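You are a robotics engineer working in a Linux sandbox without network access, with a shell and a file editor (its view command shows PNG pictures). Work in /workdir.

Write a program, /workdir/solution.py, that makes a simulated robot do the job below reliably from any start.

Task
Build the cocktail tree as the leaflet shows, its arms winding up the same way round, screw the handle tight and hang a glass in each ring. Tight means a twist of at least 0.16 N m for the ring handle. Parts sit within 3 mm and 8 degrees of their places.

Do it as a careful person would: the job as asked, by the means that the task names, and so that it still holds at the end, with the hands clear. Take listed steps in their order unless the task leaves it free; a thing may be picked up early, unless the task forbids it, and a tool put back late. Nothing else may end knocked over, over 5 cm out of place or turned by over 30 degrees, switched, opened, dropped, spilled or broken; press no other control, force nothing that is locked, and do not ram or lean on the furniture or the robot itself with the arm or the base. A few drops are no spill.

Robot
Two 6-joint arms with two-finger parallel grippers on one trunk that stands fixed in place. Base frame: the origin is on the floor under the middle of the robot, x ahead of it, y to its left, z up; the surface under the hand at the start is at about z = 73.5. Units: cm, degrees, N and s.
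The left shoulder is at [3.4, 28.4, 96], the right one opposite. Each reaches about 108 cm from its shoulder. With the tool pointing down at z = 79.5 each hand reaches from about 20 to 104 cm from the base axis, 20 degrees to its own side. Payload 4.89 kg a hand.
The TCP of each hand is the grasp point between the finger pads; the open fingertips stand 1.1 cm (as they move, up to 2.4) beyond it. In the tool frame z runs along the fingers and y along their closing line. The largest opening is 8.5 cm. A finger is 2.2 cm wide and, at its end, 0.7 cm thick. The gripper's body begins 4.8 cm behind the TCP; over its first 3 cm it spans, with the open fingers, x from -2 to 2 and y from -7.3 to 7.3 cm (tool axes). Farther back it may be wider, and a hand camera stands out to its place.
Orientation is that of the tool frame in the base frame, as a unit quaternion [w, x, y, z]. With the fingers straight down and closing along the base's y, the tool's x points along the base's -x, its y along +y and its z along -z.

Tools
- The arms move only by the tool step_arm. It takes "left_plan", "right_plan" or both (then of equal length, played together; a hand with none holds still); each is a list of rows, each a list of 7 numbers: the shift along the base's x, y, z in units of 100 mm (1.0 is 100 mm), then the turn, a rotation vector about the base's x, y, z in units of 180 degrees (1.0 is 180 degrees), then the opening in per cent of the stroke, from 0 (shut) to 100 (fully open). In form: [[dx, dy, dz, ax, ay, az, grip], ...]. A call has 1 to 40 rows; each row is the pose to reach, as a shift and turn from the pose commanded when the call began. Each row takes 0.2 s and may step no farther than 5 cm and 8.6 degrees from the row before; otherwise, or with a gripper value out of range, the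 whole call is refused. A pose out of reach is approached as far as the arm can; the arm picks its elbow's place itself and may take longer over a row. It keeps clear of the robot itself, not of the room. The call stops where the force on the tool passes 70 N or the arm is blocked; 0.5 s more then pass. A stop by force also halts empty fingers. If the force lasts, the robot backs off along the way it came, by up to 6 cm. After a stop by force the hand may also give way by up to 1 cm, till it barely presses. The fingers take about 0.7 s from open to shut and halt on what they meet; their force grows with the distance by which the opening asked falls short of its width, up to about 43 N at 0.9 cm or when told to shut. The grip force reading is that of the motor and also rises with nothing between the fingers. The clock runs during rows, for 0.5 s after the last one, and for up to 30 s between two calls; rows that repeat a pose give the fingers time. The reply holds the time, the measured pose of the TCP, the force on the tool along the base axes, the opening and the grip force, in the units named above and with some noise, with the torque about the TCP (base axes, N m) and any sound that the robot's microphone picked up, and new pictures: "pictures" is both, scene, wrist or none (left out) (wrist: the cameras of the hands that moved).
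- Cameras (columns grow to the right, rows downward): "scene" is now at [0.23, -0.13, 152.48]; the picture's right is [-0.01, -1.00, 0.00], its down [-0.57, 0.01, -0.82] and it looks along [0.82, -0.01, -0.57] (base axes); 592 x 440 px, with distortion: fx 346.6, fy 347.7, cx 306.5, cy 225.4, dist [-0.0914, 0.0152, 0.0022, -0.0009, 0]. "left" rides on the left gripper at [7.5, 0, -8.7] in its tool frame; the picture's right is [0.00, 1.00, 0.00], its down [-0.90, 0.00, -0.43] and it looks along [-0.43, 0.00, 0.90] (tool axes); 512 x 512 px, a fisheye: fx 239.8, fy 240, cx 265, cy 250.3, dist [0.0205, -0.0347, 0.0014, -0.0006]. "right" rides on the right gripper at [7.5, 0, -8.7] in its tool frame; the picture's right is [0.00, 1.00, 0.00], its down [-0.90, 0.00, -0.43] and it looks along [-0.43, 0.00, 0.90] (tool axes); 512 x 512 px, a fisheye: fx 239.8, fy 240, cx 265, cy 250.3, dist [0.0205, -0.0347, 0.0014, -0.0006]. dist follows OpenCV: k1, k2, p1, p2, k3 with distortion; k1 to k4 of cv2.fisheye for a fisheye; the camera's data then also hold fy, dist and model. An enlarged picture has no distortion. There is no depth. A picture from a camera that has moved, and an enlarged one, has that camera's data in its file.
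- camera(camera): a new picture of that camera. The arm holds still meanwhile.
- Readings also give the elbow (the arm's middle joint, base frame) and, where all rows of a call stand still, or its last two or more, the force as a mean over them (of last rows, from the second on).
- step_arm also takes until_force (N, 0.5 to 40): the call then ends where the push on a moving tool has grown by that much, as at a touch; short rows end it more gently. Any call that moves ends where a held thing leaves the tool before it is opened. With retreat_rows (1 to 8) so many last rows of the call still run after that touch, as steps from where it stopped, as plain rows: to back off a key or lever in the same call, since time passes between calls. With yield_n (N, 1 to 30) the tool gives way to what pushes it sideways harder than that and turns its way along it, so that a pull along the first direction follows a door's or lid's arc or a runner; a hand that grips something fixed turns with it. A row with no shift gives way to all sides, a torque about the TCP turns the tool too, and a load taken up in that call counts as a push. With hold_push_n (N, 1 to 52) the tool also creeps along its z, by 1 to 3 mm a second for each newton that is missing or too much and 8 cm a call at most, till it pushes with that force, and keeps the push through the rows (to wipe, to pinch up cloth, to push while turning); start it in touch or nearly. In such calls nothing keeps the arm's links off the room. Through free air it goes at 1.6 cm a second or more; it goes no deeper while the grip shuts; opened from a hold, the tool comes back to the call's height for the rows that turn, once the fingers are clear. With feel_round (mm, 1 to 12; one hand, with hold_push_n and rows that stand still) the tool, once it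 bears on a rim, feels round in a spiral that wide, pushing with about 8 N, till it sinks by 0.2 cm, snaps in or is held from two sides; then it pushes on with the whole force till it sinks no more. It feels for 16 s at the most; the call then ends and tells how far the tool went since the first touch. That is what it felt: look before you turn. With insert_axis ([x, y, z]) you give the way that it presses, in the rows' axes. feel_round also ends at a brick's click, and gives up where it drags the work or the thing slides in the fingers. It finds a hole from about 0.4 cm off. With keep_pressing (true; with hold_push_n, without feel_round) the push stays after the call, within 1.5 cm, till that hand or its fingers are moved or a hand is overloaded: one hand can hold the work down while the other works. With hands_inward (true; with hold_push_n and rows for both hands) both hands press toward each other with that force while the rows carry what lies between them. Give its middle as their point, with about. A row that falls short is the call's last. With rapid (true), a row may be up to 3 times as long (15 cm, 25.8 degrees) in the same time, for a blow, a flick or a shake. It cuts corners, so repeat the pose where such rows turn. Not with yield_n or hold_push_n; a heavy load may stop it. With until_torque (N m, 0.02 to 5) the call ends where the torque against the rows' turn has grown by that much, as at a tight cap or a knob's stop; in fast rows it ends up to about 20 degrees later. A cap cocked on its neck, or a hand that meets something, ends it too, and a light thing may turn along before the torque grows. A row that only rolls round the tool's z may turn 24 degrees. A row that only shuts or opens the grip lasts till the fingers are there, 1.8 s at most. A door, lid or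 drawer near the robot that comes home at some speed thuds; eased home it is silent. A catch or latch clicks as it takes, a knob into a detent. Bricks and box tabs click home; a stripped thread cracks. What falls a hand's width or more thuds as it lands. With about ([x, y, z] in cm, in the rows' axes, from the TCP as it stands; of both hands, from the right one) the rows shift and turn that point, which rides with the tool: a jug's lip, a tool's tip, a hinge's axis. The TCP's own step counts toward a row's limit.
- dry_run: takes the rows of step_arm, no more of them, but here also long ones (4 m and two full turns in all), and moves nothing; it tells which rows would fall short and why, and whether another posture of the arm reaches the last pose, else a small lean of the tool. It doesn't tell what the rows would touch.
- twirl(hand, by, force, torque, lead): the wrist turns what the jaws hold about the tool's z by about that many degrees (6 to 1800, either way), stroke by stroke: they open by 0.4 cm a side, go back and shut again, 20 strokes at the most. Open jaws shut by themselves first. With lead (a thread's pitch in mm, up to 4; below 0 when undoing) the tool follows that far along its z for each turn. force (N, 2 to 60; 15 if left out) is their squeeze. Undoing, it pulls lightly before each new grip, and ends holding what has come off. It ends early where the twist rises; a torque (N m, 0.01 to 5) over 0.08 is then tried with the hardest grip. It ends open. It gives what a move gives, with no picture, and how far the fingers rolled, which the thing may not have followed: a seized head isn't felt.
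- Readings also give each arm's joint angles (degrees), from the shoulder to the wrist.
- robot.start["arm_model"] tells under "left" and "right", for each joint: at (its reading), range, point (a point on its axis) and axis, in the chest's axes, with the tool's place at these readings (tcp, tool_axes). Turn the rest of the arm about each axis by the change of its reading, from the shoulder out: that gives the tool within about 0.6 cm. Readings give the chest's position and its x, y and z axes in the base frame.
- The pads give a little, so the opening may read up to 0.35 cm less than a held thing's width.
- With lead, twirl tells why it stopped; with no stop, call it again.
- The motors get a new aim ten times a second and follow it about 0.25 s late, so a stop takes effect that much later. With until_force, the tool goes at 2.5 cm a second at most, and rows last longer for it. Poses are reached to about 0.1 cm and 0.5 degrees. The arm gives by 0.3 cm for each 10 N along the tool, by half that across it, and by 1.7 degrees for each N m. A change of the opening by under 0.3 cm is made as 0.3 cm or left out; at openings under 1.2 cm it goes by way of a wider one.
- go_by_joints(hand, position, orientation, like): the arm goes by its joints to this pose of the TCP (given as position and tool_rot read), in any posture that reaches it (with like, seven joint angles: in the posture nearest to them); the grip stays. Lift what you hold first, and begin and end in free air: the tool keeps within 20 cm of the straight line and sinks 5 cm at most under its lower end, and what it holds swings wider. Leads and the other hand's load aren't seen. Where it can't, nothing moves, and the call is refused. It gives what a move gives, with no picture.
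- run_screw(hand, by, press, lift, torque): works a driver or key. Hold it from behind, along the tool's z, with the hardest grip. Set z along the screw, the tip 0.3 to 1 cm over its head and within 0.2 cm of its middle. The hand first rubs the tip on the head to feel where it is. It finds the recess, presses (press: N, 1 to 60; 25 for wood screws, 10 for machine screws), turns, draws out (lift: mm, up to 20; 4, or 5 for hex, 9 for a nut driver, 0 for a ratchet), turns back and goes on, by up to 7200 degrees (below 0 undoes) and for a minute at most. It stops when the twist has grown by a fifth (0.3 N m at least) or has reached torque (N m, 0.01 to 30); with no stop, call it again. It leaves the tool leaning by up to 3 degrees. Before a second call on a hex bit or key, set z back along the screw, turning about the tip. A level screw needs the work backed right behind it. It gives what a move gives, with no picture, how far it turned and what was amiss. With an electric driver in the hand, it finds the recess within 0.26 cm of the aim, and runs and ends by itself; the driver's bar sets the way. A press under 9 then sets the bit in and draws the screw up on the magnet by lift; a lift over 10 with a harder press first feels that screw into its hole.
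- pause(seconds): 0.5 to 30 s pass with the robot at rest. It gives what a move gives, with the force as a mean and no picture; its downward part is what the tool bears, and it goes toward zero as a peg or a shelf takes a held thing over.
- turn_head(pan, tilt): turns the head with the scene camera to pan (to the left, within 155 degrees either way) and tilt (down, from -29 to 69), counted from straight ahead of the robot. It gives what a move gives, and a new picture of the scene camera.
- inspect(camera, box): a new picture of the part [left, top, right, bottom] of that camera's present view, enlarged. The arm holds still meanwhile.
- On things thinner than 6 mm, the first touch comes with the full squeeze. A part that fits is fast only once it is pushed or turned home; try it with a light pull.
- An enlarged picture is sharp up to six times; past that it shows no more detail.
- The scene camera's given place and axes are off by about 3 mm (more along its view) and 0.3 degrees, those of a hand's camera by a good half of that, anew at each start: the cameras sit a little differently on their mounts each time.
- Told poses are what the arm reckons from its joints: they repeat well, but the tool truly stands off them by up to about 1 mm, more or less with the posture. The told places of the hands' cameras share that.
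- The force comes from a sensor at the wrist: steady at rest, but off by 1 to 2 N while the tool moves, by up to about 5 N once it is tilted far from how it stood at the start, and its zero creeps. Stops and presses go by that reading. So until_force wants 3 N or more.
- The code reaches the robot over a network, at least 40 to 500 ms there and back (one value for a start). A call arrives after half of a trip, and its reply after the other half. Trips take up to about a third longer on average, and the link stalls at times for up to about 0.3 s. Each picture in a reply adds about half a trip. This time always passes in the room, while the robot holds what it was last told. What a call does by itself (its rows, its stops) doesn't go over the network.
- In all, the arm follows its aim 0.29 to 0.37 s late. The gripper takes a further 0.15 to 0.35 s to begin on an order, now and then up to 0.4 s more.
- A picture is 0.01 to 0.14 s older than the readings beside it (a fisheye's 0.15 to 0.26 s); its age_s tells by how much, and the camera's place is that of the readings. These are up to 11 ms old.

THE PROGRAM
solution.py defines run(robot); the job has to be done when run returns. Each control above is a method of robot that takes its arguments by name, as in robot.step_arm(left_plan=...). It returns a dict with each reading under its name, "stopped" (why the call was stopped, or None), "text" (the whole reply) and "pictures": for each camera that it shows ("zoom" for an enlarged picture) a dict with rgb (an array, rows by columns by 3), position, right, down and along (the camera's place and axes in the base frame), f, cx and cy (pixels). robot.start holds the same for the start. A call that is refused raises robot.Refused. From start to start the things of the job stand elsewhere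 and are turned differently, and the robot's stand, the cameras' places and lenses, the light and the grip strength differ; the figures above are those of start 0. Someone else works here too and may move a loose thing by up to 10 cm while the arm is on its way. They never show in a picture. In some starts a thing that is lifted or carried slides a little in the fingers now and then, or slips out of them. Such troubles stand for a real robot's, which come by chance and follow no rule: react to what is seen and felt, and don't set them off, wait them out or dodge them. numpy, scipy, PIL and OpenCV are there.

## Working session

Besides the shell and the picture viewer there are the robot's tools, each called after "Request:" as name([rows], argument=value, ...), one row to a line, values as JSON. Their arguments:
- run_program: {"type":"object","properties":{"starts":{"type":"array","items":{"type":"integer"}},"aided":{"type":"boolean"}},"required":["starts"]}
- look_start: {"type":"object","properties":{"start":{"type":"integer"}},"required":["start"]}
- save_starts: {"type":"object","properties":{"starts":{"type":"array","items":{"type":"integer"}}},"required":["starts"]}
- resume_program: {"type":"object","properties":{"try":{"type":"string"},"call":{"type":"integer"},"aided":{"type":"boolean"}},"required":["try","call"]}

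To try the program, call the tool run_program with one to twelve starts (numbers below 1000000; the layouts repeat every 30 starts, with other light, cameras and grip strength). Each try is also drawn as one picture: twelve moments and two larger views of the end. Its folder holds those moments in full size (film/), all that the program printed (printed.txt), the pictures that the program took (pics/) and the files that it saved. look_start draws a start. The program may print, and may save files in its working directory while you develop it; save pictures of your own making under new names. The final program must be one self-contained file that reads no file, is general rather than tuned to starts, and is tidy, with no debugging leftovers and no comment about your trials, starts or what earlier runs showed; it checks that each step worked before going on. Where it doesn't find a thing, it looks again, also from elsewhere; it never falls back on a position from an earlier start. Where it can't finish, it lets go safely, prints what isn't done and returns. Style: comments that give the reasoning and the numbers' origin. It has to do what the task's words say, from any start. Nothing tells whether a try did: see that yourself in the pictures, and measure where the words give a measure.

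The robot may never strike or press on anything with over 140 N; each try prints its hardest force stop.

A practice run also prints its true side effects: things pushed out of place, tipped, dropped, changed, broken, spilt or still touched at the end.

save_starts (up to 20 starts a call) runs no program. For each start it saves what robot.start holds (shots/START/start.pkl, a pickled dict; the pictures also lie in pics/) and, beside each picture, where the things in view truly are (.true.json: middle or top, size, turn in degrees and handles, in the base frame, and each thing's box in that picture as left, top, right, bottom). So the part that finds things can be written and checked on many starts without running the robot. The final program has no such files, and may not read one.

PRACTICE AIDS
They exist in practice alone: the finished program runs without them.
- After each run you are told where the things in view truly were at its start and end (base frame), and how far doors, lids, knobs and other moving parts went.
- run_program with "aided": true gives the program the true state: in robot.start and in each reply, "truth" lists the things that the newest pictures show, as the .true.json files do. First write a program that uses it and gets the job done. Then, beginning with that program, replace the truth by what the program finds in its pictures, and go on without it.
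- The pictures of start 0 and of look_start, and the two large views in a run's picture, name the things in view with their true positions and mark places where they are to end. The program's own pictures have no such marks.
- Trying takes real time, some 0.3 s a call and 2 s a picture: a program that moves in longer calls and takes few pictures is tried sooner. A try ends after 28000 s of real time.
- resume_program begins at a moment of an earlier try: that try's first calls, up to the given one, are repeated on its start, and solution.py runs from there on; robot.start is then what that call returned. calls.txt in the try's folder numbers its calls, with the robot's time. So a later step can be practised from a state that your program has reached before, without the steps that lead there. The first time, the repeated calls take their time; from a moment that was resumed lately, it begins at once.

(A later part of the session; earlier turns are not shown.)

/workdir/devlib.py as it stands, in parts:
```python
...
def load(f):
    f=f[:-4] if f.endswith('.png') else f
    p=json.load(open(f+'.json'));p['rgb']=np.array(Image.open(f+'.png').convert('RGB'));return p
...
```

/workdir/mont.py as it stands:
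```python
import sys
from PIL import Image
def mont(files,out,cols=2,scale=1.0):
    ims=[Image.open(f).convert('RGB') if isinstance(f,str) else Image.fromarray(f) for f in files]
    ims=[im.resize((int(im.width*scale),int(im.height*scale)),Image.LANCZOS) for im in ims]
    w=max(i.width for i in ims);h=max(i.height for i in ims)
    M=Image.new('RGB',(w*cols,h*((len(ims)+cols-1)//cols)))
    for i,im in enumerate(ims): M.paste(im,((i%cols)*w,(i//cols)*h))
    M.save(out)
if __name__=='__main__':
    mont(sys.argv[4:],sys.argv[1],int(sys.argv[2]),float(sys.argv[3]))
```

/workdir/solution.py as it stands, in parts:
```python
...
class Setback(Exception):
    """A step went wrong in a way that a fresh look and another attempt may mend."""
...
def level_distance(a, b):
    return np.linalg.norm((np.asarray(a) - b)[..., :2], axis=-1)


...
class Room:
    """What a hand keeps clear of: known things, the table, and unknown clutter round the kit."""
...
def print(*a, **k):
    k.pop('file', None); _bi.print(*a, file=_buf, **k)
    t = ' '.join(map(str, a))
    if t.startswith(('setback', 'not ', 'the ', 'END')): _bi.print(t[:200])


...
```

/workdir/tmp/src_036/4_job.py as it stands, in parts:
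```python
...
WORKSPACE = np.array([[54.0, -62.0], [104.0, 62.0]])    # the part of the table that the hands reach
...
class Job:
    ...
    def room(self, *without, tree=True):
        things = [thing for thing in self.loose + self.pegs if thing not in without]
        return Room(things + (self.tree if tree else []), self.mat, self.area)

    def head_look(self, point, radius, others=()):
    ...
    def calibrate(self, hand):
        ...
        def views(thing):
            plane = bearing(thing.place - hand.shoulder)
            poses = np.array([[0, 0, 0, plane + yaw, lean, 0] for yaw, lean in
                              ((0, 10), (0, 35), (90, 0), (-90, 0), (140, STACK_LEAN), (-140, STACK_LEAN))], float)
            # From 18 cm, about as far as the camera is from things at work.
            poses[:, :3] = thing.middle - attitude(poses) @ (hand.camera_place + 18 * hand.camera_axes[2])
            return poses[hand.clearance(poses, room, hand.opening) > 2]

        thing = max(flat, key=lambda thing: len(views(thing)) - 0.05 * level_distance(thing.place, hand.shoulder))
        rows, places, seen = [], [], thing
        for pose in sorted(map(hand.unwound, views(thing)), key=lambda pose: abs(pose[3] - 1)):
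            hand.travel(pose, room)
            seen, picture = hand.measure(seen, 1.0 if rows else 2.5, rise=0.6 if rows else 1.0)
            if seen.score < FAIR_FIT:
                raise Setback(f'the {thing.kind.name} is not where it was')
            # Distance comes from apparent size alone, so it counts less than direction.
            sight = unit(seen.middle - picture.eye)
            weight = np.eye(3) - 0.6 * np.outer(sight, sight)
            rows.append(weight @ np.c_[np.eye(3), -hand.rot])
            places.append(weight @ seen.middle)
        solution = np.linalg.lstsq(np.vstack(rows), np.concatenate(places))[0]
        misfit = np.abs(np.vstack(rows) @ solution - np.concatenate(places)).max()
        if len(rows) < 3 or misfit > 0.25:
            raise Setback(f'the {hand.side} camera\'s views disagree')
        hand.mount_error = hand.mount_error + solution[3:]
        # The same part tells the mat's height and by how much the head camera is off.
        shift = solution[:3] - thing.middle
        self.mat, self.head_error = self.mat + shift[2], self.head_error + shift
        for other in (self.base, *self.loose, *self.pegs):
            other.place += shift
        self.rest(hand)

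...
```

```bash
cd /workdir && python3 - <<'EOF'
p='src/4_job.py'
s=open(p).read()
old="""        thing = max(flat, key=lambda thing: len(views(thing)) - 0.05 * level_distance(thing.place, hand.shoulder))
        rows, places, seen = [], [], thing
"""
new="""        thing = max(flat, default=None,
                    key=lambda thing: len(views(thing)) - 0.05 * level_distance(thing.place, hand.shoulder))
        if not thing or len(views(thing)) < 3:
            raise Setback(f'the {hand.side} camera cannot get round any flat part')
        rows, places, seen = [], [], thing
"""
assert s.count(old)==1; s=s.replace(old,new)
old="""        misfit = np.abs(np.vstack(rows) @ solution - np.concatenate(places)).max()
        if len(rows) < 3 or misfit > 0.25:
"""
new="""        if np.abs(np.vstack(rows) @ solution - np.concatenate(places)).max() > 0.25:
"""
assert s.count(old)==1; s=s.replace(old,new)
old="""        return Room(things + (self.tree if tree else []), self.mat, self.area)
"""
new="""        return Room(things + (self.tree if tree else []), self.mat, WORKSPACE if self.area is None else self.area)
"""
assert s.count(old)==1; s=s.replace(old,new)
open(p,'w').write(s)
EOF
./build.sh && wc -l solution.py && awk 'length>116' solution.py | wc -l && grep -n -i "DEV\|pickle\|open(\|imwrite\|truth\|trial\|start [0-9]\|run [0-9]" solution.py; python3 -m pyflakes solution.py 2>&1 | head; python3 -c "
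import importlib.util,time
t=time.time()
sp=importlib.util.spec_from_file_location('s','/workdir/solution.py');m=importlib.util.module_from_spec(sp);sp.loader.exec_module(m);print('import ok',round(time.time()-t,1))"
cp -r src tmp/src_037; cp solution.py tmp/final_037.py
```

```text
1701 solution.py
0
python3.13: No module named pyflakes
import ok 0.5
```

Request:
run_program(starts=[63,64,65,66,67,68,69,70,71,72])

```text
start 63: the program ran to its end; ended at 2633 s after 1333 calls; force stops 0; side effects: none; picture: runs/037_start63/film.png
truly, at the start (base frame, cm): long sleeve middle [90.3, -4.5, 78.1], turned -90.0 degrees; ring arm middle [90.8, 27.2, 75.4], turned 90.0 degrees; cordial glass middle [90.8, -18.0, 79.4], turned -90.0 degrees; short spacer middle [82.8, -4.0, 74.9], turned -90.0 degrees; ring arm middle [81.8, 27.2, 75.4], turned 90.0 degrees; cordial glass middle [90.8, -28.0, 79.4], turned -90.0 degrees; short spacer middle [75.8, -4.0, 74.9], turned -90.0 degrees; ring arm middle [72.8, 27.2, 75.4], turned 90.0 degrees; cordial glass middle [81.3, -18.5, 79.4], turned -90.0 degrees; short spacer middle [75.8, -10.5, 74.9], turned -90.0 degrees; ring arm middle [87.8, 42.2, 75.4], turned 90.0 degrees; cordial glass middle [81.3, -28.5, 79.4], turned -90.0 degrees; short spacer middle [82.8, -10.5, 74.9], turned -90.0 degrees; ring arm middle [78.8, 42.2, 75.4], turned 90.0 degrees; cordial glass middle [72.3, -23.0, 79.4], turned -90.0 degrees; top collar middle [90.3, -11.0, 74.8], turned -90.0 degrees
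truly, at the end (base frame, cm): long sleeve middle [83.6, 10.5, 80.8], turned -80.0 degrees; ring arm middle [87.3, 7.5, 91.5], turned -38.0 degrees; cordial glass middle [80.6, 2.5, 86.0], turned -72.0 degrees; short spacer middle [83.6, 10.4, 87.0], turned -86.0 degrees; ring arm middle [78.9, 10.7, 85.5], turned 177.0 degrees; cordial glass middle [75.2, 10.9, 83.0], turned -60.0 degrees; short spacer middle [83.7, 10.5, 93.0], turned -86.0 degrees; ring arm middle [82.5, 15.0, 97.5], turned 103.0 degrees; cordial glass middle [90.3, 5.2, 89.0], turned -81.0 degrees; short spacer middle [83.6, 10.4, 90.0], turned -69.0 degrees; ring arm middle [81.9, 6.0, 88.5], turned -111.0 degrees; cordial glass middle [92.6, -28.1, 76.3], turned -80.0 degrees; short spacer middle [83.7, 10.4, 96.0], turned -81.0 degrees; ring arm middle [87.6, 13.0, 94.5], turned 32.0 degrees; cordial glass middle [90.8, 15.0, 92.0], turned -60.0 degrees; top collar middle [83.6, 10.4, 98.9], turned -42.0 degrees
setback: the glass is not as it was
not seen: glass
not seen: glass
not seen: glass
not seen: glass
setback: there is no glass that a hand can bring to its place
not seen: glass
not seen: glass
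setback: there is no glass that a hand can bring to its place
not seen: glass
not seen: glass
setback: there is no glass that a hand can bring to its place
not seen: glass
not seen: glass
setback: there is no glass that a hand can bring to its place
not seen: glass
not seen: glass
setback: there is no glass that a hand can bring to its place
not seen: glass
not seen: glass
setback: there is no glass that a hand can bring to its place
not seen: glass
not seen: glass
setback: there is no glass that a hand can bring to its place
not seen: glass
not seen: glass
setback: there is no glass that a hand can bring to its place
not done: hang a glass; clear the hands

start 64: the program ran to its end; ended at 985 s after 406 calls; force stops 0; side effects: none; picture: runs/037_start64/film.png
truly, at the start (base frame, cm): long sleeve middle [90.3, -4.5, 78.1], turned -90.0 degrees; ring arm middle [90.8, 27.2, 75.4], turned 90.0 degrees; cordial glass middle [90.8, -18.0, 79.4], turned -90.0 degrees; short spacer middle [82.8, -4.0, 74.9], turned -90.0 degrees; ring arm middle [81.8, 27.2, 75.4], turned 90.0 degrees; cordial glass middle [90.8, -28.0, 79.4], turned -90.0 degrees; short spacer middle [75.8, -4.0, 74.9], turned -90.0 degrees; ring arm middle [72.8, 27.2, 75.4], turned 90.0 degrees; cordial glass middle [81.3, -18.5, 79.4], turned -90.0 degrees; short spacer middle [75.8, -10.5, 74.9], turned -90.0 degrees; ring arm middle [87.8, 42.2, 75.4], turned 90.0 degrees; cordial glass middle [81.3, -28.5, 79.4], turned -90.0 degrees; short spacer middle [82.8, -10.5, 74.9], turned -90.0 degrees; ring arm middle [78.8, 42.2, 75.4], turned 90.0 degrees; cordial glass middle [72.3, -23.0, 79.4], turned -90.0 degrees; top collar middle [90.3, -11.0, 74.8], turned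 -90.0 degrees
truly, at the end (base frame, cm): long sleeve middle [83.5, 10.8, 80.8], turned -79.0 degrees; ring arm middle [87.4, 8.0, 91.5], turned -36.0 degrees; cordial glass middle [81.1, 2.6, 86.0], turned -72.0 degrees; short spacer middle [83.5, 10.7, 87.0], turned -83.0 degrees; ring arm middle [78.8, 10.7, 85.5], turned 180.0 degrees; cordial glass middle [75.1, 10.8, 83.0], turned -29.0 degrees; short spacer middle [83.6, 10.7, 96.0], turned -84.0 degrees; ring arm middle [82.2, 15.2, 97.5], turned 107.0 degrees; cordial glass middle [90.5, 15.6, 92.0], turned -114.0 degrees; short spacer middle [83.6, 10.7, 93.0], turned -60.0 degrees; ring arm middle [82.2, 6.2, 88.5], turned -107.0 degrees; cordial glass middle [90.4, 5.8, 89.0], turned 36.0 degrees; short spacer middle [83.5, 10.8, 90.0], turned -80.0 degrees; ring arm middle [87.4, 13.4, 94.5], turned 35.0 degrees; cordial glass middle [81.1, 18.9, 95.0], turned -60.0 degrees; top collar middle [83.5, 10.7, 98.9], turned 22.0 degrees
the tree is built, its handle is tight and all five glasses hang

start 65: the program ran to its end; ended at 1032 s after 406 calls; force stops 0; side effects: none; picture: runs/037_start65/film.png
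truly, at the start (base frame, cm): long sleeve middle [90.3, -4.5, 78.1], turned -90.0 degrees; ring arm middle [90.8, 27.2, 75.4], turned 90.0 degrees; cordial glass middle [90.8, -18.0, 79.4], turned -90.0 degrees; short spacer middle [82.8, -4.0, 74.9], turned -90.0 degrees; ring arm middle [81.8, 27.2, 75.4], turned 90.0 degrees; cordial glass middle [90.8, -28.0, 79.4], turned -90.0 degrees; short spacer middle [75.8, -4.0, 74.9], turned -90.0 degrees; ring arm middle [72.8, 27.2, 75.4], turned 90.0 degrees; cordial glass middle [81.3, -18.5, 79.4], turned -90.0 degrees; short spacer middle [75.8, -10.5, 74.9], turned -90.0 degrees; ring arm middle [87.8, 42.2, 75.4], turned 90.0 degrees; cordial glass middle [81.3, -28.5, 79.4], turned -90.0 degrees; short spacer middle [82.8, -10.5, 74.9], turned -90.0 degrees; ring arm middle [78.8, 42.2, 75.4], turned 90.0 degrees; cordial glass middle [72.3, -23.0, 79.4], turned -90.0 degrees; top collar middle [90.3, -11.0, 74.8], turned -90.0 degrees
truly, at the end (base frame, cm): long sleeve middle [83.7, 10.5, 80.8], turned -81.0 degrees; ring arm middle [87.3, 7.6, 91.5], turned -38.0 degrees; cordial glass middle [80.6, 2.6, 86.0], turned -71.0 degrees; short spacer middle [83.6, 10.6, 87.0], turned -85.0 degrees; ring arm middle [78.9, 10.7, 85.5], turned 178.0 degrees; cordial glass middle [75.2, 10.9, 83.0], turned -48.0 degrees; short spacer middle [83.7, 10.6, 93.0], turned -86.0 degrees; ring arm middle [82.4, 15.1, 97.5], turned 105.0 degrees; cordial glass middle [90.7, 15.3, 92.0], turned -110.0 degrees; short spacer middle [83.7, 10.5, 90.0], turned -68.0 degrees; ring arm middle [82.0, 6.1, 88.5], turned -110.0 degrees; cordial glass middle [90.3, 5.3, 89.0], turned 34.0 degrees; short spacer middle [83.6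, 10.6, 96.0], turned 89.0 degrees; ring arm middle [87.6, 13.2, 94.5], turned 34.0 degrees; cordial glass middle [81.4, 18.7, 95.0], turned -60.0 degrees; top collar middle [83.7, 10.5, 98.9], turned 29.0 degrees
the tree is built, its handle is tight and all five glasses hang

start 66: the program ran to its end; ended at 1117 s after 452 calls; force stops 0; side effects: none; picture: runs/037_start66/film.png
truly, at the start (base frame, cm): long sleeve middle [90.3, -4.5, 78.1], turned -90.0 degrees; ring arm middle [90.8, 27.2, 75.4], turned 90.0 degrees; cordial glass middle [90.8, -18.0, 79.4], turned -90.0 degrees; short spacer middle [82.8, -4.0, 74.9], turned -90.0 degrees; ring arm middle [81.8, 27.2, 75.4], turned 90.0 degrees; cordial glass middle [90.8, -28.0, 79.4], turned -90.0 degrees; short spacer middle [75.8, -4.0, 74.9], turned -90.0 degrees; ring arm middle [72.8, 27.2, 75.4], turned 90.0 degrees; cordial glass middle [81.3, -18.5, 79.4], turned -90.0 degrees; short spacer middle [75.8, -10.5, 74.9], turned -90.0 degrees; ring arm middle [87.8, 42.2, 75.4], turned 90.0 degrees; cordial glass middle [81.3, -28.5, 79.4], turned -90.0 degrees; short spacer middle [82.8, -10.5, 74.9], turned -90.0 degrees; ring arm middle [78.8, 42.2, 75.4], turned 90.0 degrees; cordial glass middle [72.3, -23.0, 79.4], turned -90.0 degrees; top collar middle [90.3, -11.0, 74.8], turned -90.0 degrees
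truly, at the end (base frame, cm): long sleeve middle [83.5, 10.6, 80.8], turned -82.0 degrees; ring arm middle [87.3, 8.0, 91.5], turned -35.0 degrees; cordial glass middle [80.9, 2.6, 86.0], turned -78.0 degrees; short spacer middle [83.4, 10.7, 87.0], turned -82.0 degrees; ring arm middle [78.8, 10.6, 85.5], turned -180.0 degrees; cordial glass middle [75.0, 10.7, 83.0], turned -59.0 degrees; short spacer middle [83.5, 10.7, 93.0], turned -79.0 degrees; ring arm middle [82.1, 15.1, 97.5], turned 107.0 degrees; cordial glass middle [90.3, 15.7, 92.0], turned -90.0 degrees; short spacer middle [83.5, 10.7, 90.0], turned -66.0 degrees; ring arm middle [82.1, 6.1, 88.5], turned -107.0 degrees; cordial glass middle [90.3, 5.9, 89.0], turned 37.0 degrees; short spacer middle [83.5, 10.7, 96.0], turned -77.0 degrees; ring arm middle [87.3, 13.5, 94.5], turned 36.0 degrees; cordial glass middle [81.0, 18.8, 95.0], turned -59.0 degrees; top collar middle [83.4, 10.6, 98.9], turned -45.0 degrees
setback: the right hand was stopped: stopped in row 4 (right hand): the held thing left the tool; the commanded pose is now the measured one
the long sleeve has slipped out of the fingers
the tree is built, its handle is tight and all five glasses hang

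start 67: the program ran to its end; ended at 1103 s after 487 calls; force stops 0; side effects: none; picture: runs/037_start67/film.png
truly, at the start (base frame, cm): long sleeve middle [90.3, -4.5, 78.1], turned -90.0 degrees; ring arm middle [90.8, 27.2, 75.4], turned 90.0 degrees; cordial glass middle [90.8, -18.0, 79.4], turned -90.0 degrees; short spacer middle [82.8, -4.0, 74.9], turned -90.0 degrees; ring arm middle [81.8, 27.2, 75.4], turned 90.0 degrees; cordial glass middle [90.8, -28.0, 79.4], turned -90.0 degrees; short spacer middle [75.8, -4.0, 74.9], turned -90.0 degrees; ring arm middle [72.8, 27.2, 75.4], turned 90.0 degrees; cordial glass middle [81.3, -18.5, 79.4], turned -90.0 degrees; short spacer middle [75.8, -10.5, 74.9], turned -90.0 degrees; ring arm middle [87.8, 42.2, 75.4], turned 90.0 degrees; cordial glass middle [81.3, -28.5, 79.4], turned -90.0 degrees; short spacer middle [82.8, -10.5, 74.9], turned -90.0 degrees; ring arm middle [78.8, 42.2, 75.4], turned 90.0 degrees; cordial glass middle [72.3, -23.0, 79.4], turned -90.0 degrees; top collar middle [90.3, -11.0, 74.8], turned -90.0 degrees
truly, at the end (base frame, cm): long sleeve middle [84.3, 10.6, 80.8], turned -87.0 degrees; ring arm middle [87.6, 7.3, 91.5], turned -45.0 degrees; cordial glass middle [80.5, 3.0, 86.0], turned -78.0 degrees; short spacer middle [84.2, 10.6, 87.0], turned -92.0 degrees; ring arm middle [79.6, 11.3, 85.5], turned 172.0 degrees; cordial glass middle [75.8, 12.0, 83.0], turned -34.0 degrees; short spacer middle [84.3, 10.5, 96.0], turned -91.0 degrees; ring arm middle [83.5, 15.3, 97.5], turned 99.0 degrees; cordial glass middle [91.9, 14.5, 92.0], turned -102.0 degrees; short spacer middle [84.3, 10.6, 93.0], turned -64.0 degrees; ring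 arm middle [82.2, 6.3, 88.5], turned -116.0 degrees; cordial glass middle [90.1, 4.6, 89.0], turned 14.0 degrees; short spacer middle [84.3, 10.6, 90.0], turned -89.0 degrees; ring arm middle [88.5, 12.7, 94.5], turned 27.0 degrees; cordial glass middle [82.9, 19.0, 95.0], turned -66.0 degrees; top collar middle [84.2, 10.6, 98.9], turned 21.0 degrees
setback: the left hand was stopped: stopped in row 4 (left hand): the held thing left the tool; the commanded pose is now the measured one
the ring arm has slipped out of the fingers
setback: the glass does not go into its ring
the tree is built, its handle is tight and all five glasses hang

start 68: the program ran to its end; ended at 929 s after 405 calls; force stops 0; side effects: none; picture: runs/037_start68/film.png
truly, at the start (base frame, cm): long sleeve middle [90.3, -4.5, 78.1], turned -90.0 degrees; ring arm middle [90.8, 27.2, 75.4], turned 90.0 degrees; cordial glass middle [90.8, -18.0, 79.4], turned -90.0 degrees; short spacer middle [82.8, -4.0, 74.9], turned -90.0 degrees; ring arm middle [81.8, 27.2, 75.4], turned 90.0 degrees; cordial glass middle [90.8, -28.0, 79.4], turned -90.0 degrees; short spacer middle [75.8, -4.0, 74.9], turned -90.0 degrees; ring arm middle [72.8, 27.2, 75.4], turned 90.0 degrees; cordial glass middle [81.3, -18.5, 79.4], turned -90.0 degrees; short spacer middle [75.8, -10.5, 74.9], turned -90.0 degrees; ring arm middle [87.8, 42.2, 75.4], turned 90.0 degrees; cordial glass middle [81.3, -28.5, 79.4], turned -90.0 degrees; short spacer middle [82.8, -10.5, 74.9], turned -90.0 degrees; ring arm middle [78.8, 42.2, 75.4], turned 90.0 degrees; cordial glass middle [72.3, -23.0, 79.4], turned -90.0 degrees; top collar middle [90.3, -11.0, 74.8], turned -90.0 degrees
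truly, at the end (base frame, cm): long sleeve middle [83.5, 10.7, 80.8], turned -79.0 degrees; ring arm middle [87.2, 7.8, 91.5], turned -36.0 degrees; cordial glass middle [80.7, 2.6, 86.0], turned -74.0 degrees; short spacer middle [83.4, 10.6, 87.0], turned -83.0 degrees; ring arm middle [78.7, 10.7, 85.5], turned 179.0 degrees; cordial glass middle [75.0, 10.8, 83.0], turned -53.0 degrees; short spacer middle [83.5, 10.6, 96.0], turned -85.0 degrees; ring arm middle [81.8, 15.0, 97.5], turned 110.0 degrees; cordial glass middle [90.5, 15.5, 92.0], turned -96.0 degrees; short spacer middle [83.5, 10.6, 93.0], turned -61.0 degrees; ring arm middle [81.9, 6.1, 88.5], turned -109.0 degrees; cordial glass middle [90.3, 5.5, 89.0], turned 34.0 degrees; short spacer middle [83.4, 10.6, 90.0], turned -81.0 degrees; ring arm middle [87.3, 13.3, 94.5], turned 35.0 degrees; cordial glass middle [80.6, 18.6, 95.0], turned -60.0 degrees; top collar middle [83.5, 10.6, 98.9], turned -36.0 degrees
the tree is built, its handle is tight and all five glasses hang

start 69: the program ran to its end; ended at 1100 s after 421 calls; force stops 0; side effects: none; picture: runs/037_start69/film.png
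truly, at the start (base frame, cm): long sleeve middle [90.3, -4.5, 78.1], turned -90.0 degrees; ring arm middle [90.8, 27.2, 75.4], turned 90.0 degrees; cordial glass middle [90.8, -18.0, 79.4], turned -90.0 degrees; short spacer middle [82.8, -4.0, 74.9], turned -90.0 degrees; ring arm middle [81.8, 27.2, 75.4], turned 90.0 degrees; cordial glass middle [90.8, -28.0, 79.4], turned -90.0 degrees; short spacer middle [75.8, -4.0, 74.9], turned -90.0 degrees; ring arm middle [72.8, 27.2, 75.4], turned 90.0 degrees; cordial glass middle [81.3, -18.5, 79.4], turned -90.0 degrees; short spacer middle [75.8, -10.5, 74.9], turned -90.0 degrees; ring arm middle [87.8, 42.2, 75.4], turned 90.0 degrees; cordial glass middle [81.3, -28.5, 79.4], turned -90.0 degrees; short spacer middle [82.8, -10.5, 74.9], turned -90.0 degrees; ring arm middle [78.8, 42.2, 75.4], turned 90.0 degrees; cordial glass middle [72.3, -23.0, 79.4], turned -90.0 degrees; top collar middle [90.3, -11.0, 74.8], turned -90.0 degrees
truly, at the end (base frame, cm): long sleeve middle [83.4, 10.4, 80.8], turned -84.0 degrees; ring arm middle [87.2, 7.6, 91.5], turned -37.0 degrees; cordial glass middle [80.5, 2.4, 86.0], turned -72.0 degrees; short spacer middle [83.4, 10.5, 87.0], turned -84.0 degrees; ring arm middle [78.7, 10.5, 85.5], turned 179.0 degrees; cordial glass middle [74.9, 10.6, 83.0], turned -47.0 degrees; short spacer middle [83.4, 10.4, 93.0], turned -85.0 degrees; ring arm middle [82.2, 15.0, 97.5], turned 105.0 degrees; cordial glass middle [90.5, 15.1, 92.0], turned -113.0 degrees; short spacer middle [83.4, 10.4, 90.0], turned -74.0 degrees; ring arm middle [81.8, 6.0, 88.5], turned -110.0 degrees; cordial glass middle [90.2, 5.3, 89.0], turned 36.0 degrees; short spacer middle [83.4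, 10.5, 96.0], turned -39.0 degrees; ring arm middle [87.3, 13.0, 94.5], turned 34.0 degrees; cordial glass middle [81.2, 18.6, 95.0], turned -60.0 degrees; top collar middle [83.4, 10.4, 98.9], turned 27.0 degrees
setback: the right hand was stopped: stopped in row 6 (right hand): the held thing left the tool; the commanded pose is now the measured one
the long sleeve has slipped out of the fingers
the tree is built, its handle is tight and all five glasses hang

start 70: the program ran to its end; ended at 995 s after 408 calls; force stops 0; side effects: none; picture: runs/037_start70/film.png
truly, at the start (base frame, cm): long sleeve middle [90.3, -4.5, 78.1], turned -90.0 degrees; ring arm middle [90.8, 27.2, 75.4], turned 90.0 degrees; cordial glass middle [90.8, -18.0, 79.4], turned -90.0 degrees; short spacer middle [82.8, -4.0, 74.9], turned -90.0 degrees; ring arm middle [81.8, 27.2, 75.4], turned 90.0 degrees; cordial glass middle [90.8, -28.0, 79.4], turned -90.0 degrees; short spacer middle [75.8, -4.0, 74.9], turned -90.0 degrees; ring arm middle [72.8, 27.2, 75.4], turned 90.0 degrees; cordial glass middle [81.3, -18.5, 79.4], turned -90.0 degrees; short spacer middle [75.8, -10.5, 74.9], turned -90.0 degrees; ring arm middle [87.8, 42.2, 75.4], turned 90.0 degrees; cordial glass middle [81.3, -28.5, 79.4], turned -90.0 degrees; short spacer middle [82.8, -10.5, 74.9], turned -90.0 degrees; ring arm middle [78.8, 42.2, 75.4], turned 90.0 degrees; cordial glass middle [72.3, -23.0, 79.4], turned -90.0 degrees; top collar middle [90.3, -11.0, 74.8], turned -90.0 degrees
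truly, at the end (base frame, cm): long sleeve middle [83.4, 10.8, 80.8], turned -81.0 degrees; ring arm middle [87.1, 7.7, 91.5], turned -39.0 degrees; cordial glass middle [80.5, 2.7, 86.0], turned -72.0 degrees; short spacer middle [83.4, 10.7, 87.0], turned -82.0 degrees; ring arm middle [78.7, 10.8, 85.5], turned 178.0 degrees; cordial glass middle [74.9, 11.0, 83.0], turned -24.0 degrees; short spacer middle [83.4, 10.7, 93.0], turned -88.0 degrees; ring arm middle [82.1, 15.3, 97.5], turned 106.0 degrees; cordial glass middle [90.5, 15.4, 92.0], turned -115.0 degrees; short spacer middle [83.4, 10.8, 96.0], turned -75.0 degrees; ring arm middle [81.8, 6.2, 88.5], turned -110.0 degrees; cordial glass middle [90.0, 5.4, 89.0], turned 35.0 degrees; short spacer middle [83.4, 10.7, 90.0], turned -85.0 degrees; ring arm middle [87.3, 13.3, 94.5], turned 34.0 degrees; cordial glass middle [81.2, 18.9, 95.0], turned -60.0 degrees; top collar middle [83.4, 10.7, 98.9], turned 30.0 degrees
setback: the short spacer is not where it was
the tree is built, its handle is tight and all five glasses hang

start 71: the program ran to its end; ended at 1128 s after 450 calls; force stops 0; side effects: none; picture: runs/037_start71/film.png
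truly, at the start (base frame, cm): long sleeve middle [90.3, -4.5, 78.1], turned -90.0 degrees; ring arm middle [90.8, 27.2, 75.4], turned 90.0 degrees; cordial glass middle [90.8, -18.0, 79.4], turned -90.0 degrees; short spacer middle [82.8, -4.0, 74.9], turned -90.0 degrees; ring arm middle [81.8, 27.2, 75.4], turned 90.0 degrees; cordial glass middle [90.8, -28.0, 79.4], turned -90.0 degrees; short spacer middle [75.8, -4.0, 74.9], turned -90.0 degrees; ring arm middle [72.8, 27.2, 75.4], turned 90.0 degrees; cordial glass middle [81.3, -18.5, 79.4], turned -90.0 degrees; short spacer middle [75.8, -10.5, 74.9], turned -90.0 degrees; ring arm middle [87.8, 42.2, 75.4], turned 90.0 degrees; cordial glass middle [81.3, -28.5, 79.4], turned -90.0 degrees; short spacer middle [82.8, -10.5, 74.9], turned -90.0 degrees; ring arm middle [78.8, 42.2, 75.4], turned 90.0 degrees; cordial glass middle [72.3, -23.0, 79.4], turned -90.0 degrees; top collar middle [90.3, -11.0, 74.8], turned -90.0 degrees
truly, at the end (base frame, cm): long sleeve middle [84.4, 10.8, 80.8], turned -91.0 degrees; ring arm middle [87.6, 7.4, 91.5], turned -48.0 degrees; cordial glass middle [80.2, 3.6, 86.0], turned -72.0 degrees; short spacer middle [84.4, 10.8, 87.0], turned -95.0 degrees; ring arm middle [79.9, 12.0, 85.5], turned 167.0 degrees; cordial glass middle [76.2, 12.8, 83.0], turned -53.0 degrees; short spacer middle [84.5, 10.8, 93.0], turned -95.0 degrees; ring arm middle [84.3, 15.6, 97.5], turned 91.0 degrees; cordial glass middle [84.2, 19.4, 95.0], turned -58.0 degrees; short spacer middle [84.5, 10.8, 90.0], turned -78.0 degrees; ring arm middle [82.0, 6.8, 88.5], turned -121.0 degrees; cordial glass middle [90.1, 4.5, 89.0], turned 25.0 degrees; short spacer middle [84.5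, 10.9, 96.0], turned -84.0 degrees; ring arm middle [88.8, 12.7, 94.5], turned 23.0 degrees; cordial glass middle [92.3, 14.2, 92.0], turned -66.0 degrees; top collar middle [84.4, 10.9, 98.9], turned 10.0 degrees
setback: the ring arm is not as it was
setback: the left hand was stopped: stopped in row 5 (left hand): the held thing left the tool; the commanded pose is now the measured one
the ring arm has slipped out of the fingers
setback: the right hand was stopped: stopped in row 6 (right hand): the held thing left the tool; the commanded pose is now the measured one
the glass has slipped out of the fingers
the tree is built, its handle is tight and all five glasses hang

start 72: the program ran to its end; ended at 976 s after 406 calls; force stops 0; side effects: none; picture: runs/037_start72/film.png
truly, at the start (base frame, cm): long sleeve middle [90.3, -4.5, 78.1], turned -90.0 degrees; ring arm middle [90.8, 27.2, 75.4], turned 90.0 degrees; cordial glass middle [90.8, -18.0, 79.4], turned -90.0 degrees; short spacer middle [82.8, -4.0, 74.9], turned -90.0 degrees; ring arm middle [81.8, 27.2, 75.4], turned 90.0 degrees; cordial glass middle [90.8, -28.0, 79.4], turned -90.0 degrees; short spacer middle [75.8, -4.0, 74.9], turned -90.0 degrees; ring arm middle [72.8, 27.2, 75.4], turned 90.0 degrees; cordial glass middle [81.3, -18.5, 79.4], turned -90.0 degrees; short spacer middle [75.8, -10.5, 74.9], turned -90.0 degrees; ring arm middle [87.8, 42.2, 75.4], turned 90.0 degrees; cordial glass middle [81.3, -28.5, 79.4], turned -90.0 degrees; short spacer middle [82.8, -10.5, 74.9], turned -90.0 degrees; ring arm middle [78.8, 42.2, 75.4], turned 90.0 degrees; cordial glass middle [72.3, -23.0, 79.4], turned -90.0 degrees; top collar middle [90.3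, -11.0, 74.8], turned -90.0 degrees
truly, at the end (base frame, cm): long sleeve middle [83.5, 10.8, 80.8], turned -80.0 degrees; ring arm middle [87.3, 7.9, 91.5], turned -37.0 degrees; cordial glass middle [80.7, 2.8, 86.0], turned -72.0 degrees; short spacer middle [83.5, 10.7, 87.0], turned -85.0 degrees; ring arm middle [78.8, 10.9, 85.5], turned 178.0 degrees; cordial glass middle [75.0, 10.9, 83.0], turned -35.0 degrees; short spacer middle [83.5, 10.7, 96.0], turned -85.0 degrees; ring arm middle [82.3, 15.3, 97.5], turned 105.0 degrees; cordial glass middle [90.4, 15.6, 92.0], turned -110.0 degrees; short spacer middle [83.5, 10.8, 93.0], turned -60.0 degrees; ring arm middle [82.0, 6.3, 88.5], turned -109.0 degrees; cordial glass middle [90.3, 5.6, 89.0], turned 35.0 degrees; short spacer middle [83.5, 10.7, 90.0], turned -81.0 degrees; ring arm middle [87.4, 13.4, 94.5], turned 35.0 degrees; cordial glass middle [81.3, 18.9, 95.0], turned -61.0 degrees; top collar middle [83.5, 10.7, 98.9], turned 31.0 degrees
the tree is built, its handle is tight and all five glasses hang
```

```bash
cd /workdir; head -c 600 runs/037_start63/calls.txt; echo; sed -n '335,420p' runs/037_start63/calls.txt | cut -c1-110 | awk 'NR%1==0' | head -90; ls runs/037_start63/pics | wc -l
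```

```text
1 3.3 s step_arm
2 6.5 s step_arm
3 7.7 s turn_head
4 7.8 s inspect
5 8.0 s inspect
6 8.2 s inspect
7 8.4 s inspect
8 21.7 s step_arm
9 21.8 s inspect
10 24.2 s step_arm
11 24.4 s inspect
12 28.7 s step_arm
13 28.8 s inspect
14 32.6 s step_arm
15 32.7 s inspect
16 38.9 s step_arm
17 42.5 s step_arm
18 42.6 s inspect
19 46.4 s step_arm
20 46.5 s inspect
21 52.6 s step_arm
22 54.6 s step_arm
23 59.6 s step_arm
24 59.7 s inspect
25 62.1 s step_arm
26 62.2 s inspect
27 66.4 s step_arm
28 66.5 s inspect
29 72.0 s step_arm
30 73.9 s step_arm
31 74.0 s inspect
32 77.8 s step_arm
33 77.9 s inspect
34 
335 811.8 s step_arm
336 811.9 s inspect
337 816.8 s step_arm
338 816.9 s inspect
339 817.1 s inspect
340 817.3 s inspect
341 823.1 s step_arm
342 823.2 s inspect
343 826.4 s step_arm
344 828.2 s step_arm
345 830.2 s step_arm
346 834.4 s step_arm
347 834.5 s inspect
348 834.8 s inspect
349 835.9 s step_arm
350 840.4 s step_arm
351 842.2 s step_arm
352 843.6 s step_arm
353 843.7 s inspect
354 848.2 s step_arm
355 848.3 s inspect
356 848.5 s inspect
357 848.7 s inspect
358 854.6 s step_arm
359 854.8 s inspect
360 855.0 s inspect
361 861.5 s step_arm
362 861.6 s inspect
363 867.8 s inspect
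364 868.0 s inspect
365 868.1 s inspect
366 880.6 s step_arm
367 880.7 s inspect
368 882.8 s step_arm
369 882.9 s inspect
370 885.0 s step_arm
371 885.1 s inspect
372 887.1 s step_arm
373 887.2 s inspect
374 891.3 s step_arm
375 891.4 s inspect
376 893.5 s step_arm
377 893.6 s inspect
378 893.8 s inspect
379 894.0 s inspect
380 894.2 s inspect
381 894.4 s inspect
382 894.6 s inspect
383 896.2 s step_arm
384 896.3 s inspect
385 896.5 s inspect
386 896.7 s inspect
387 896.9 s inspect
388 897.1 s inspect
389 897.2 s inspect
390 902.6 s step_arm
391 902.7 s inspect
392 904.5 s step_arm
393 904.6 s inspect
394 906.4 s step_arm
395 906.5 s inspect
396 908.3 s step_arm
397 908.4 s inspect
398 940.0 s step_arm
399 940.2 s inspect
400 942.3 s step_arm
401 942.4 s inspect
402 944.5 s step_arm
403 944.6 s inspect
404 946.7 s step_arm
405 946.8 s inspect
406 948.8 s step_arm
407 948.9 s inspect
408 950.9 s step_arm
409 951.0 s inspect
410 953.1 s step_arm
411 953.2 s inspect
412 955.3 s step_arm
413 955.4 s inspect
414 957.4 s step_arm
415 957.5 s inspect
416 961.0 s step_arm
417 964.6 s step_arm
418 964.7 s inspect
419 964.9 s inspect
420 965.1 s inspect
1400
```

View /workdir/runs/037_start63/film.png

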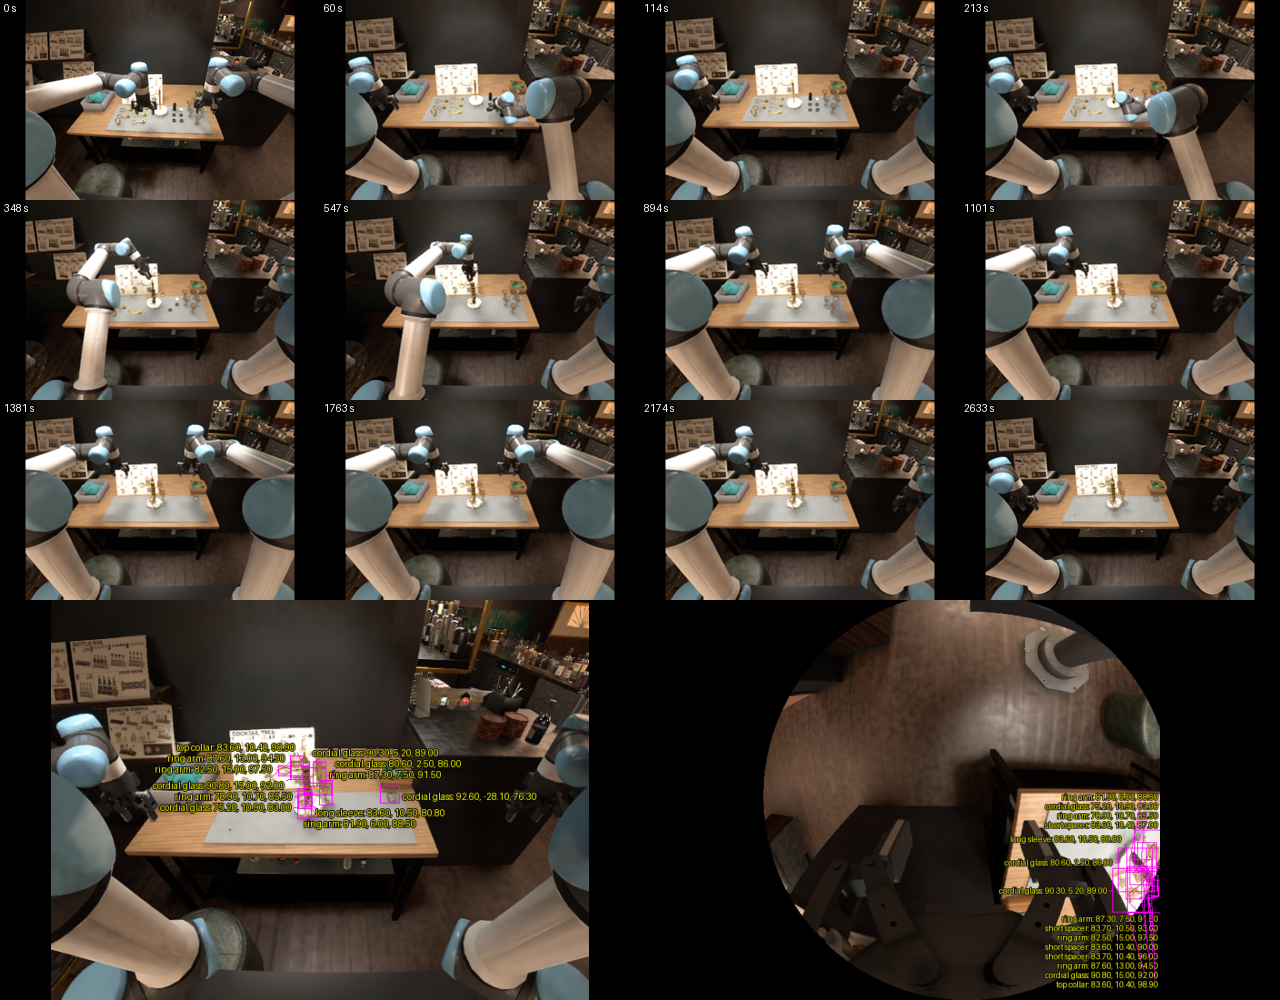

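```bash
cd /workdir && ls runs/037_start63/pics | sed -n '1,6p'; ls runs/037_start63/pics | grep -E "^(35[5-9]|36[0-9]|37[0-9]|38[0-9]|39[0-9])_" | grep png | tr '\n' ' '; cat runs/037_start63/pics/$(ls runs/037_start63/pics | grep "^360_" | grep json | head -1) | head -c 700; cat devlib.py
```

```text
000_left.json
000_left.png
000_right.json
000_right.png
000_scene.json
000_scene.png
365_zoom.png 366_zoom.png 367_zoom.png 368_zoom.png 370_zoom.png 376_zoom.png 377_zoom.png 382_zoom.png 384_zoom.png 385_zoom.png 386_zoom.png 388_zoom.png 393_zoom.png 394_zoom.png 399_zoom.png import glob,json,types,sys
import numpy as np, cv2
from PIL import Image
def source():
    m=types.ModuleType('S')
    src='\n\n'.join(open(f).read() for f in sorted(glob.glob('/workdir/src/[0-9]_*.py')))
    open('/workdir/tmp/_all.py','w').write(src)
    exec(compile(src,'/workdir/tmp/_all.py','exec'),m.__dict__)
    return m
def load(f):
    f=f[:-4] if f.endswith('.png') else f
    p=json.load(open(f+'.json'));p['rgb']=np.array(Image.open(f+'.png').convert('RGB'));return p
def draw(pic,things,z=1,label=True):
    im=cv2.resize(pic.rgb,None,fx=z,fy=z,interpolation=cv2.INTER_CUBIC)
    for t in things:
        pts,_=t.outline(pic.eye,max(0.05,5/pic.scale(t.middle)/z),[o for o in pic.others])
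        for u in (pic.project(pts)+0.5)*z-0.5:
            cv2.circle(im,(int(u[0]*8),int(u[1]*8)),6,(255,0,0),-1,cv2.LINE_AA,3)
        if label:
            u=pic.project(t.place)*z
            cv2.putText(im,'%s %.2f'%(t.kind.name[-6:],t.score),(int(u[0])-30,int(u[1])+28),0,0.42,(0,0,255),1,cv2.LINE_AA)
    return im
def from_ck(S,f,start='shots/0/start.pkl'):
    import pickle
    class R: pass
    R.start=pickle.load(open(start,'rb'))
    J=S.Job(R);st=pickle.load(open(f,'rb'))
    K={k.name:k for k in vars(S).values() if isinstance(k,S.Kind)};K['ring handle']=S.HANDLE
    def dec(o):
        if isinstance(o,tuple) and isinstance(o[0],str) and o[0]=='T': return S.Thing(K[o[1]] if isinstance(o[1],str) else S.Fallen(K[o[1][0]],*o[1][1:]),o[2],np.array(o[3]))
        if isinstance(o,tuple) and isinstance(o[0],str) and o[0]=='H': return J.hands[o[1]=='right']
        if isinstance(o,list): return [dec(x) for x in o]
        return o
    if 'kit_area' not in st['job']: st['job']['kit_area']=np.array(st['job'].pop('on_mat',[[67.5,-32.7],[95.5,50.5]]))+[[-2],[2]]
    for k,v in st['job'].items(): setattr(J,k,dec(v))
    for h,d in zip(J.hands,st['hands']):
        for k,v in d.items(): setattr(h,k,dec(v))
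        h.pose=np.r_[h.pose,0][:6]
    J.area=np.array(J.area)
    if not J.pegs: J.pegs=[S.Thing(S.PEG,[69.8,43.4,J.mat])]
    return Jcat: runs/037_start63/pics/: Is a directory
```

```bash
cd /workdir && cat > tmp/lspics.py <<'EOF'
import sys,glob,json,numpy as np
d,a,b=sys.argv[1],int(sys.argv[2]),int(sys.argv[3])
for f in sorted(glob.glob(d+'/pics/*_zoom.json'),key=lambda f:int(f.split('/')[-1].split('_')[0])):
    n=int(f.split('/')[-1].split('_')[0])
    if a<=n<=b:
        p=json.load(open(f));e=np.array(p['position']);al=np.array(p['along']);t=(76.5-e[2])/al[2]
        print(n,'eye',np.round(e).astype(int),'aim',np.round(e+t*al)[:2].astype(int),'f',round(p['f']))
EOF
python3 tmp/lspics.py runs/037_start63 355 470
```

```text
365 eye [  0   0 151] aim [83  0] f 1593
366 eye [  0   0 151] aim [83  0] f 1318
367 eye [  0   0 151] aim [83  0] f 1350
368 eye [  0   0 151] aim [83  0] f 1302
370 eye [ 84 -22  96] aim [ 96 -33] f 601
376 eye [ 66  13 103] aim [88  8] f 484
377 eye [ 66  13 103] aim [88  8] f 1287
382 eye [ 65  13 101] aim [85  9] f 756
384 eye [  0   0 151] aim [83  0] f 1318
385 eye [  0   0 151] aim [83  0] f 1350
386 eye [  0   0 151] aim [83  0] f 1302
388 eye [ 82 -20  96] aim [ 98 -17] f 601
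393 eye [ 72  -2 106] aim [94 10] f 487
394 eye [ 72  -2 106] aim [94 10] f 1306
399 eye [ 71  -3 104] aim [92  9] f 764
402 eye [  0   0 151] aim [83  0] f 1318
403 eye [  0   0 151] aim [83  0] f 1350
404 eye [  0   0 151] aim [83  0] f 1302
406 eye [ 76 -18  90] aim [ 95 -51] f 420
407 eye [ 76 -18  90] aim [ 95 -51] f 264
409 eye [  0   0 151] aim [83  0] f 1225
410 eye [  0   0 151] aim [83  0] f 1318
411 eye [  0   0 151] aim [83  0] f 1350
412 eye [  0   0 151] aim [83  0] f 1302
414 eye [ 62  30 119] aim [98 30] f 1378
416 eye [ 62  30 119] aim [98 30] f 1290
418 eye [ 62  30 119] aim [98 30] f 1401
420 eye [ 62  30 119] aim [98 30] f 1306
422 eye [ 62 -14 119] aim [ 98 -14] f 1294
425 eye [ 62  30 119] aim [98 30] f 256
426 eye [ 62  30 119] aim [98 30] f 489
427 eye [ 62  30 119] aim [98 30] f 119
428 eye [ 62  30 119] aim [98 30] f 603
429 eye [ 62  30 119] aim [98 30] f 245
430 eye [ 62  30 119] aim [98 30] f 546
432 eye [ 62 -14 119] aim [ 98 -14] f 257
433 eye [ 62 -14 119] aim [ 98 -14] f 449
434 eye [ 62 -14 119] aim [ 98 -14] f 210
435 eye [ 62 -14 119] aim [ 98 -14] f 588
436 eye [ 62 -14 119] aim [ 98 -14] f 225
437 eye [ 62 -14 119] aim [ 98 -14] f 578
439 eye [ 62  30 119] aim [98 30] f 1243
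441 eye [ 62 -14 119] aim [ 98 -14] f 1301
443 eye [ 62  30 119] aim [98 30] f 1344
445 eye [ 62  30 119] aim [98 30] f 1395
447 eye [ 62  30 119] aim [98 30] f 1297
450 eye [ 62  30 119] aim [98 30] f 1208
452 eye [ 62  30 119] aim [98 30] f 1299
454 eye [ 62  30 119] aim [98 30] f 1385
456 eye [ 62 -14 119] aim [ 98 -14] f 1296
458 eye [ 62 -14 119] aim [ 98 -14] f 943
460 eye [ 62 -14 119] aim [ 98 -14] f 1285
462 eye [ 62  30 119] aim [98 30] f 1329
464 eye [ 62  30 119] aim [98 30] f 1410
467 eye [  0   0 151] aim [83  0] f 1318
468 eye [  0   0 151] aim [83  0] f 1350
469 eye [  0   0 151] aim [83  0] f 1302
```

```bash
cd /workdir && P=runs/037_start63/pics && python3 mont.py tmp/a.png 3 0.8 $P/402_zoom.png $P/406_zoom.png $P/407_zoom.png $P/410_zoom.png $P/433_zoom.png $P/422_zoom.png
```

```text
(no output)
```

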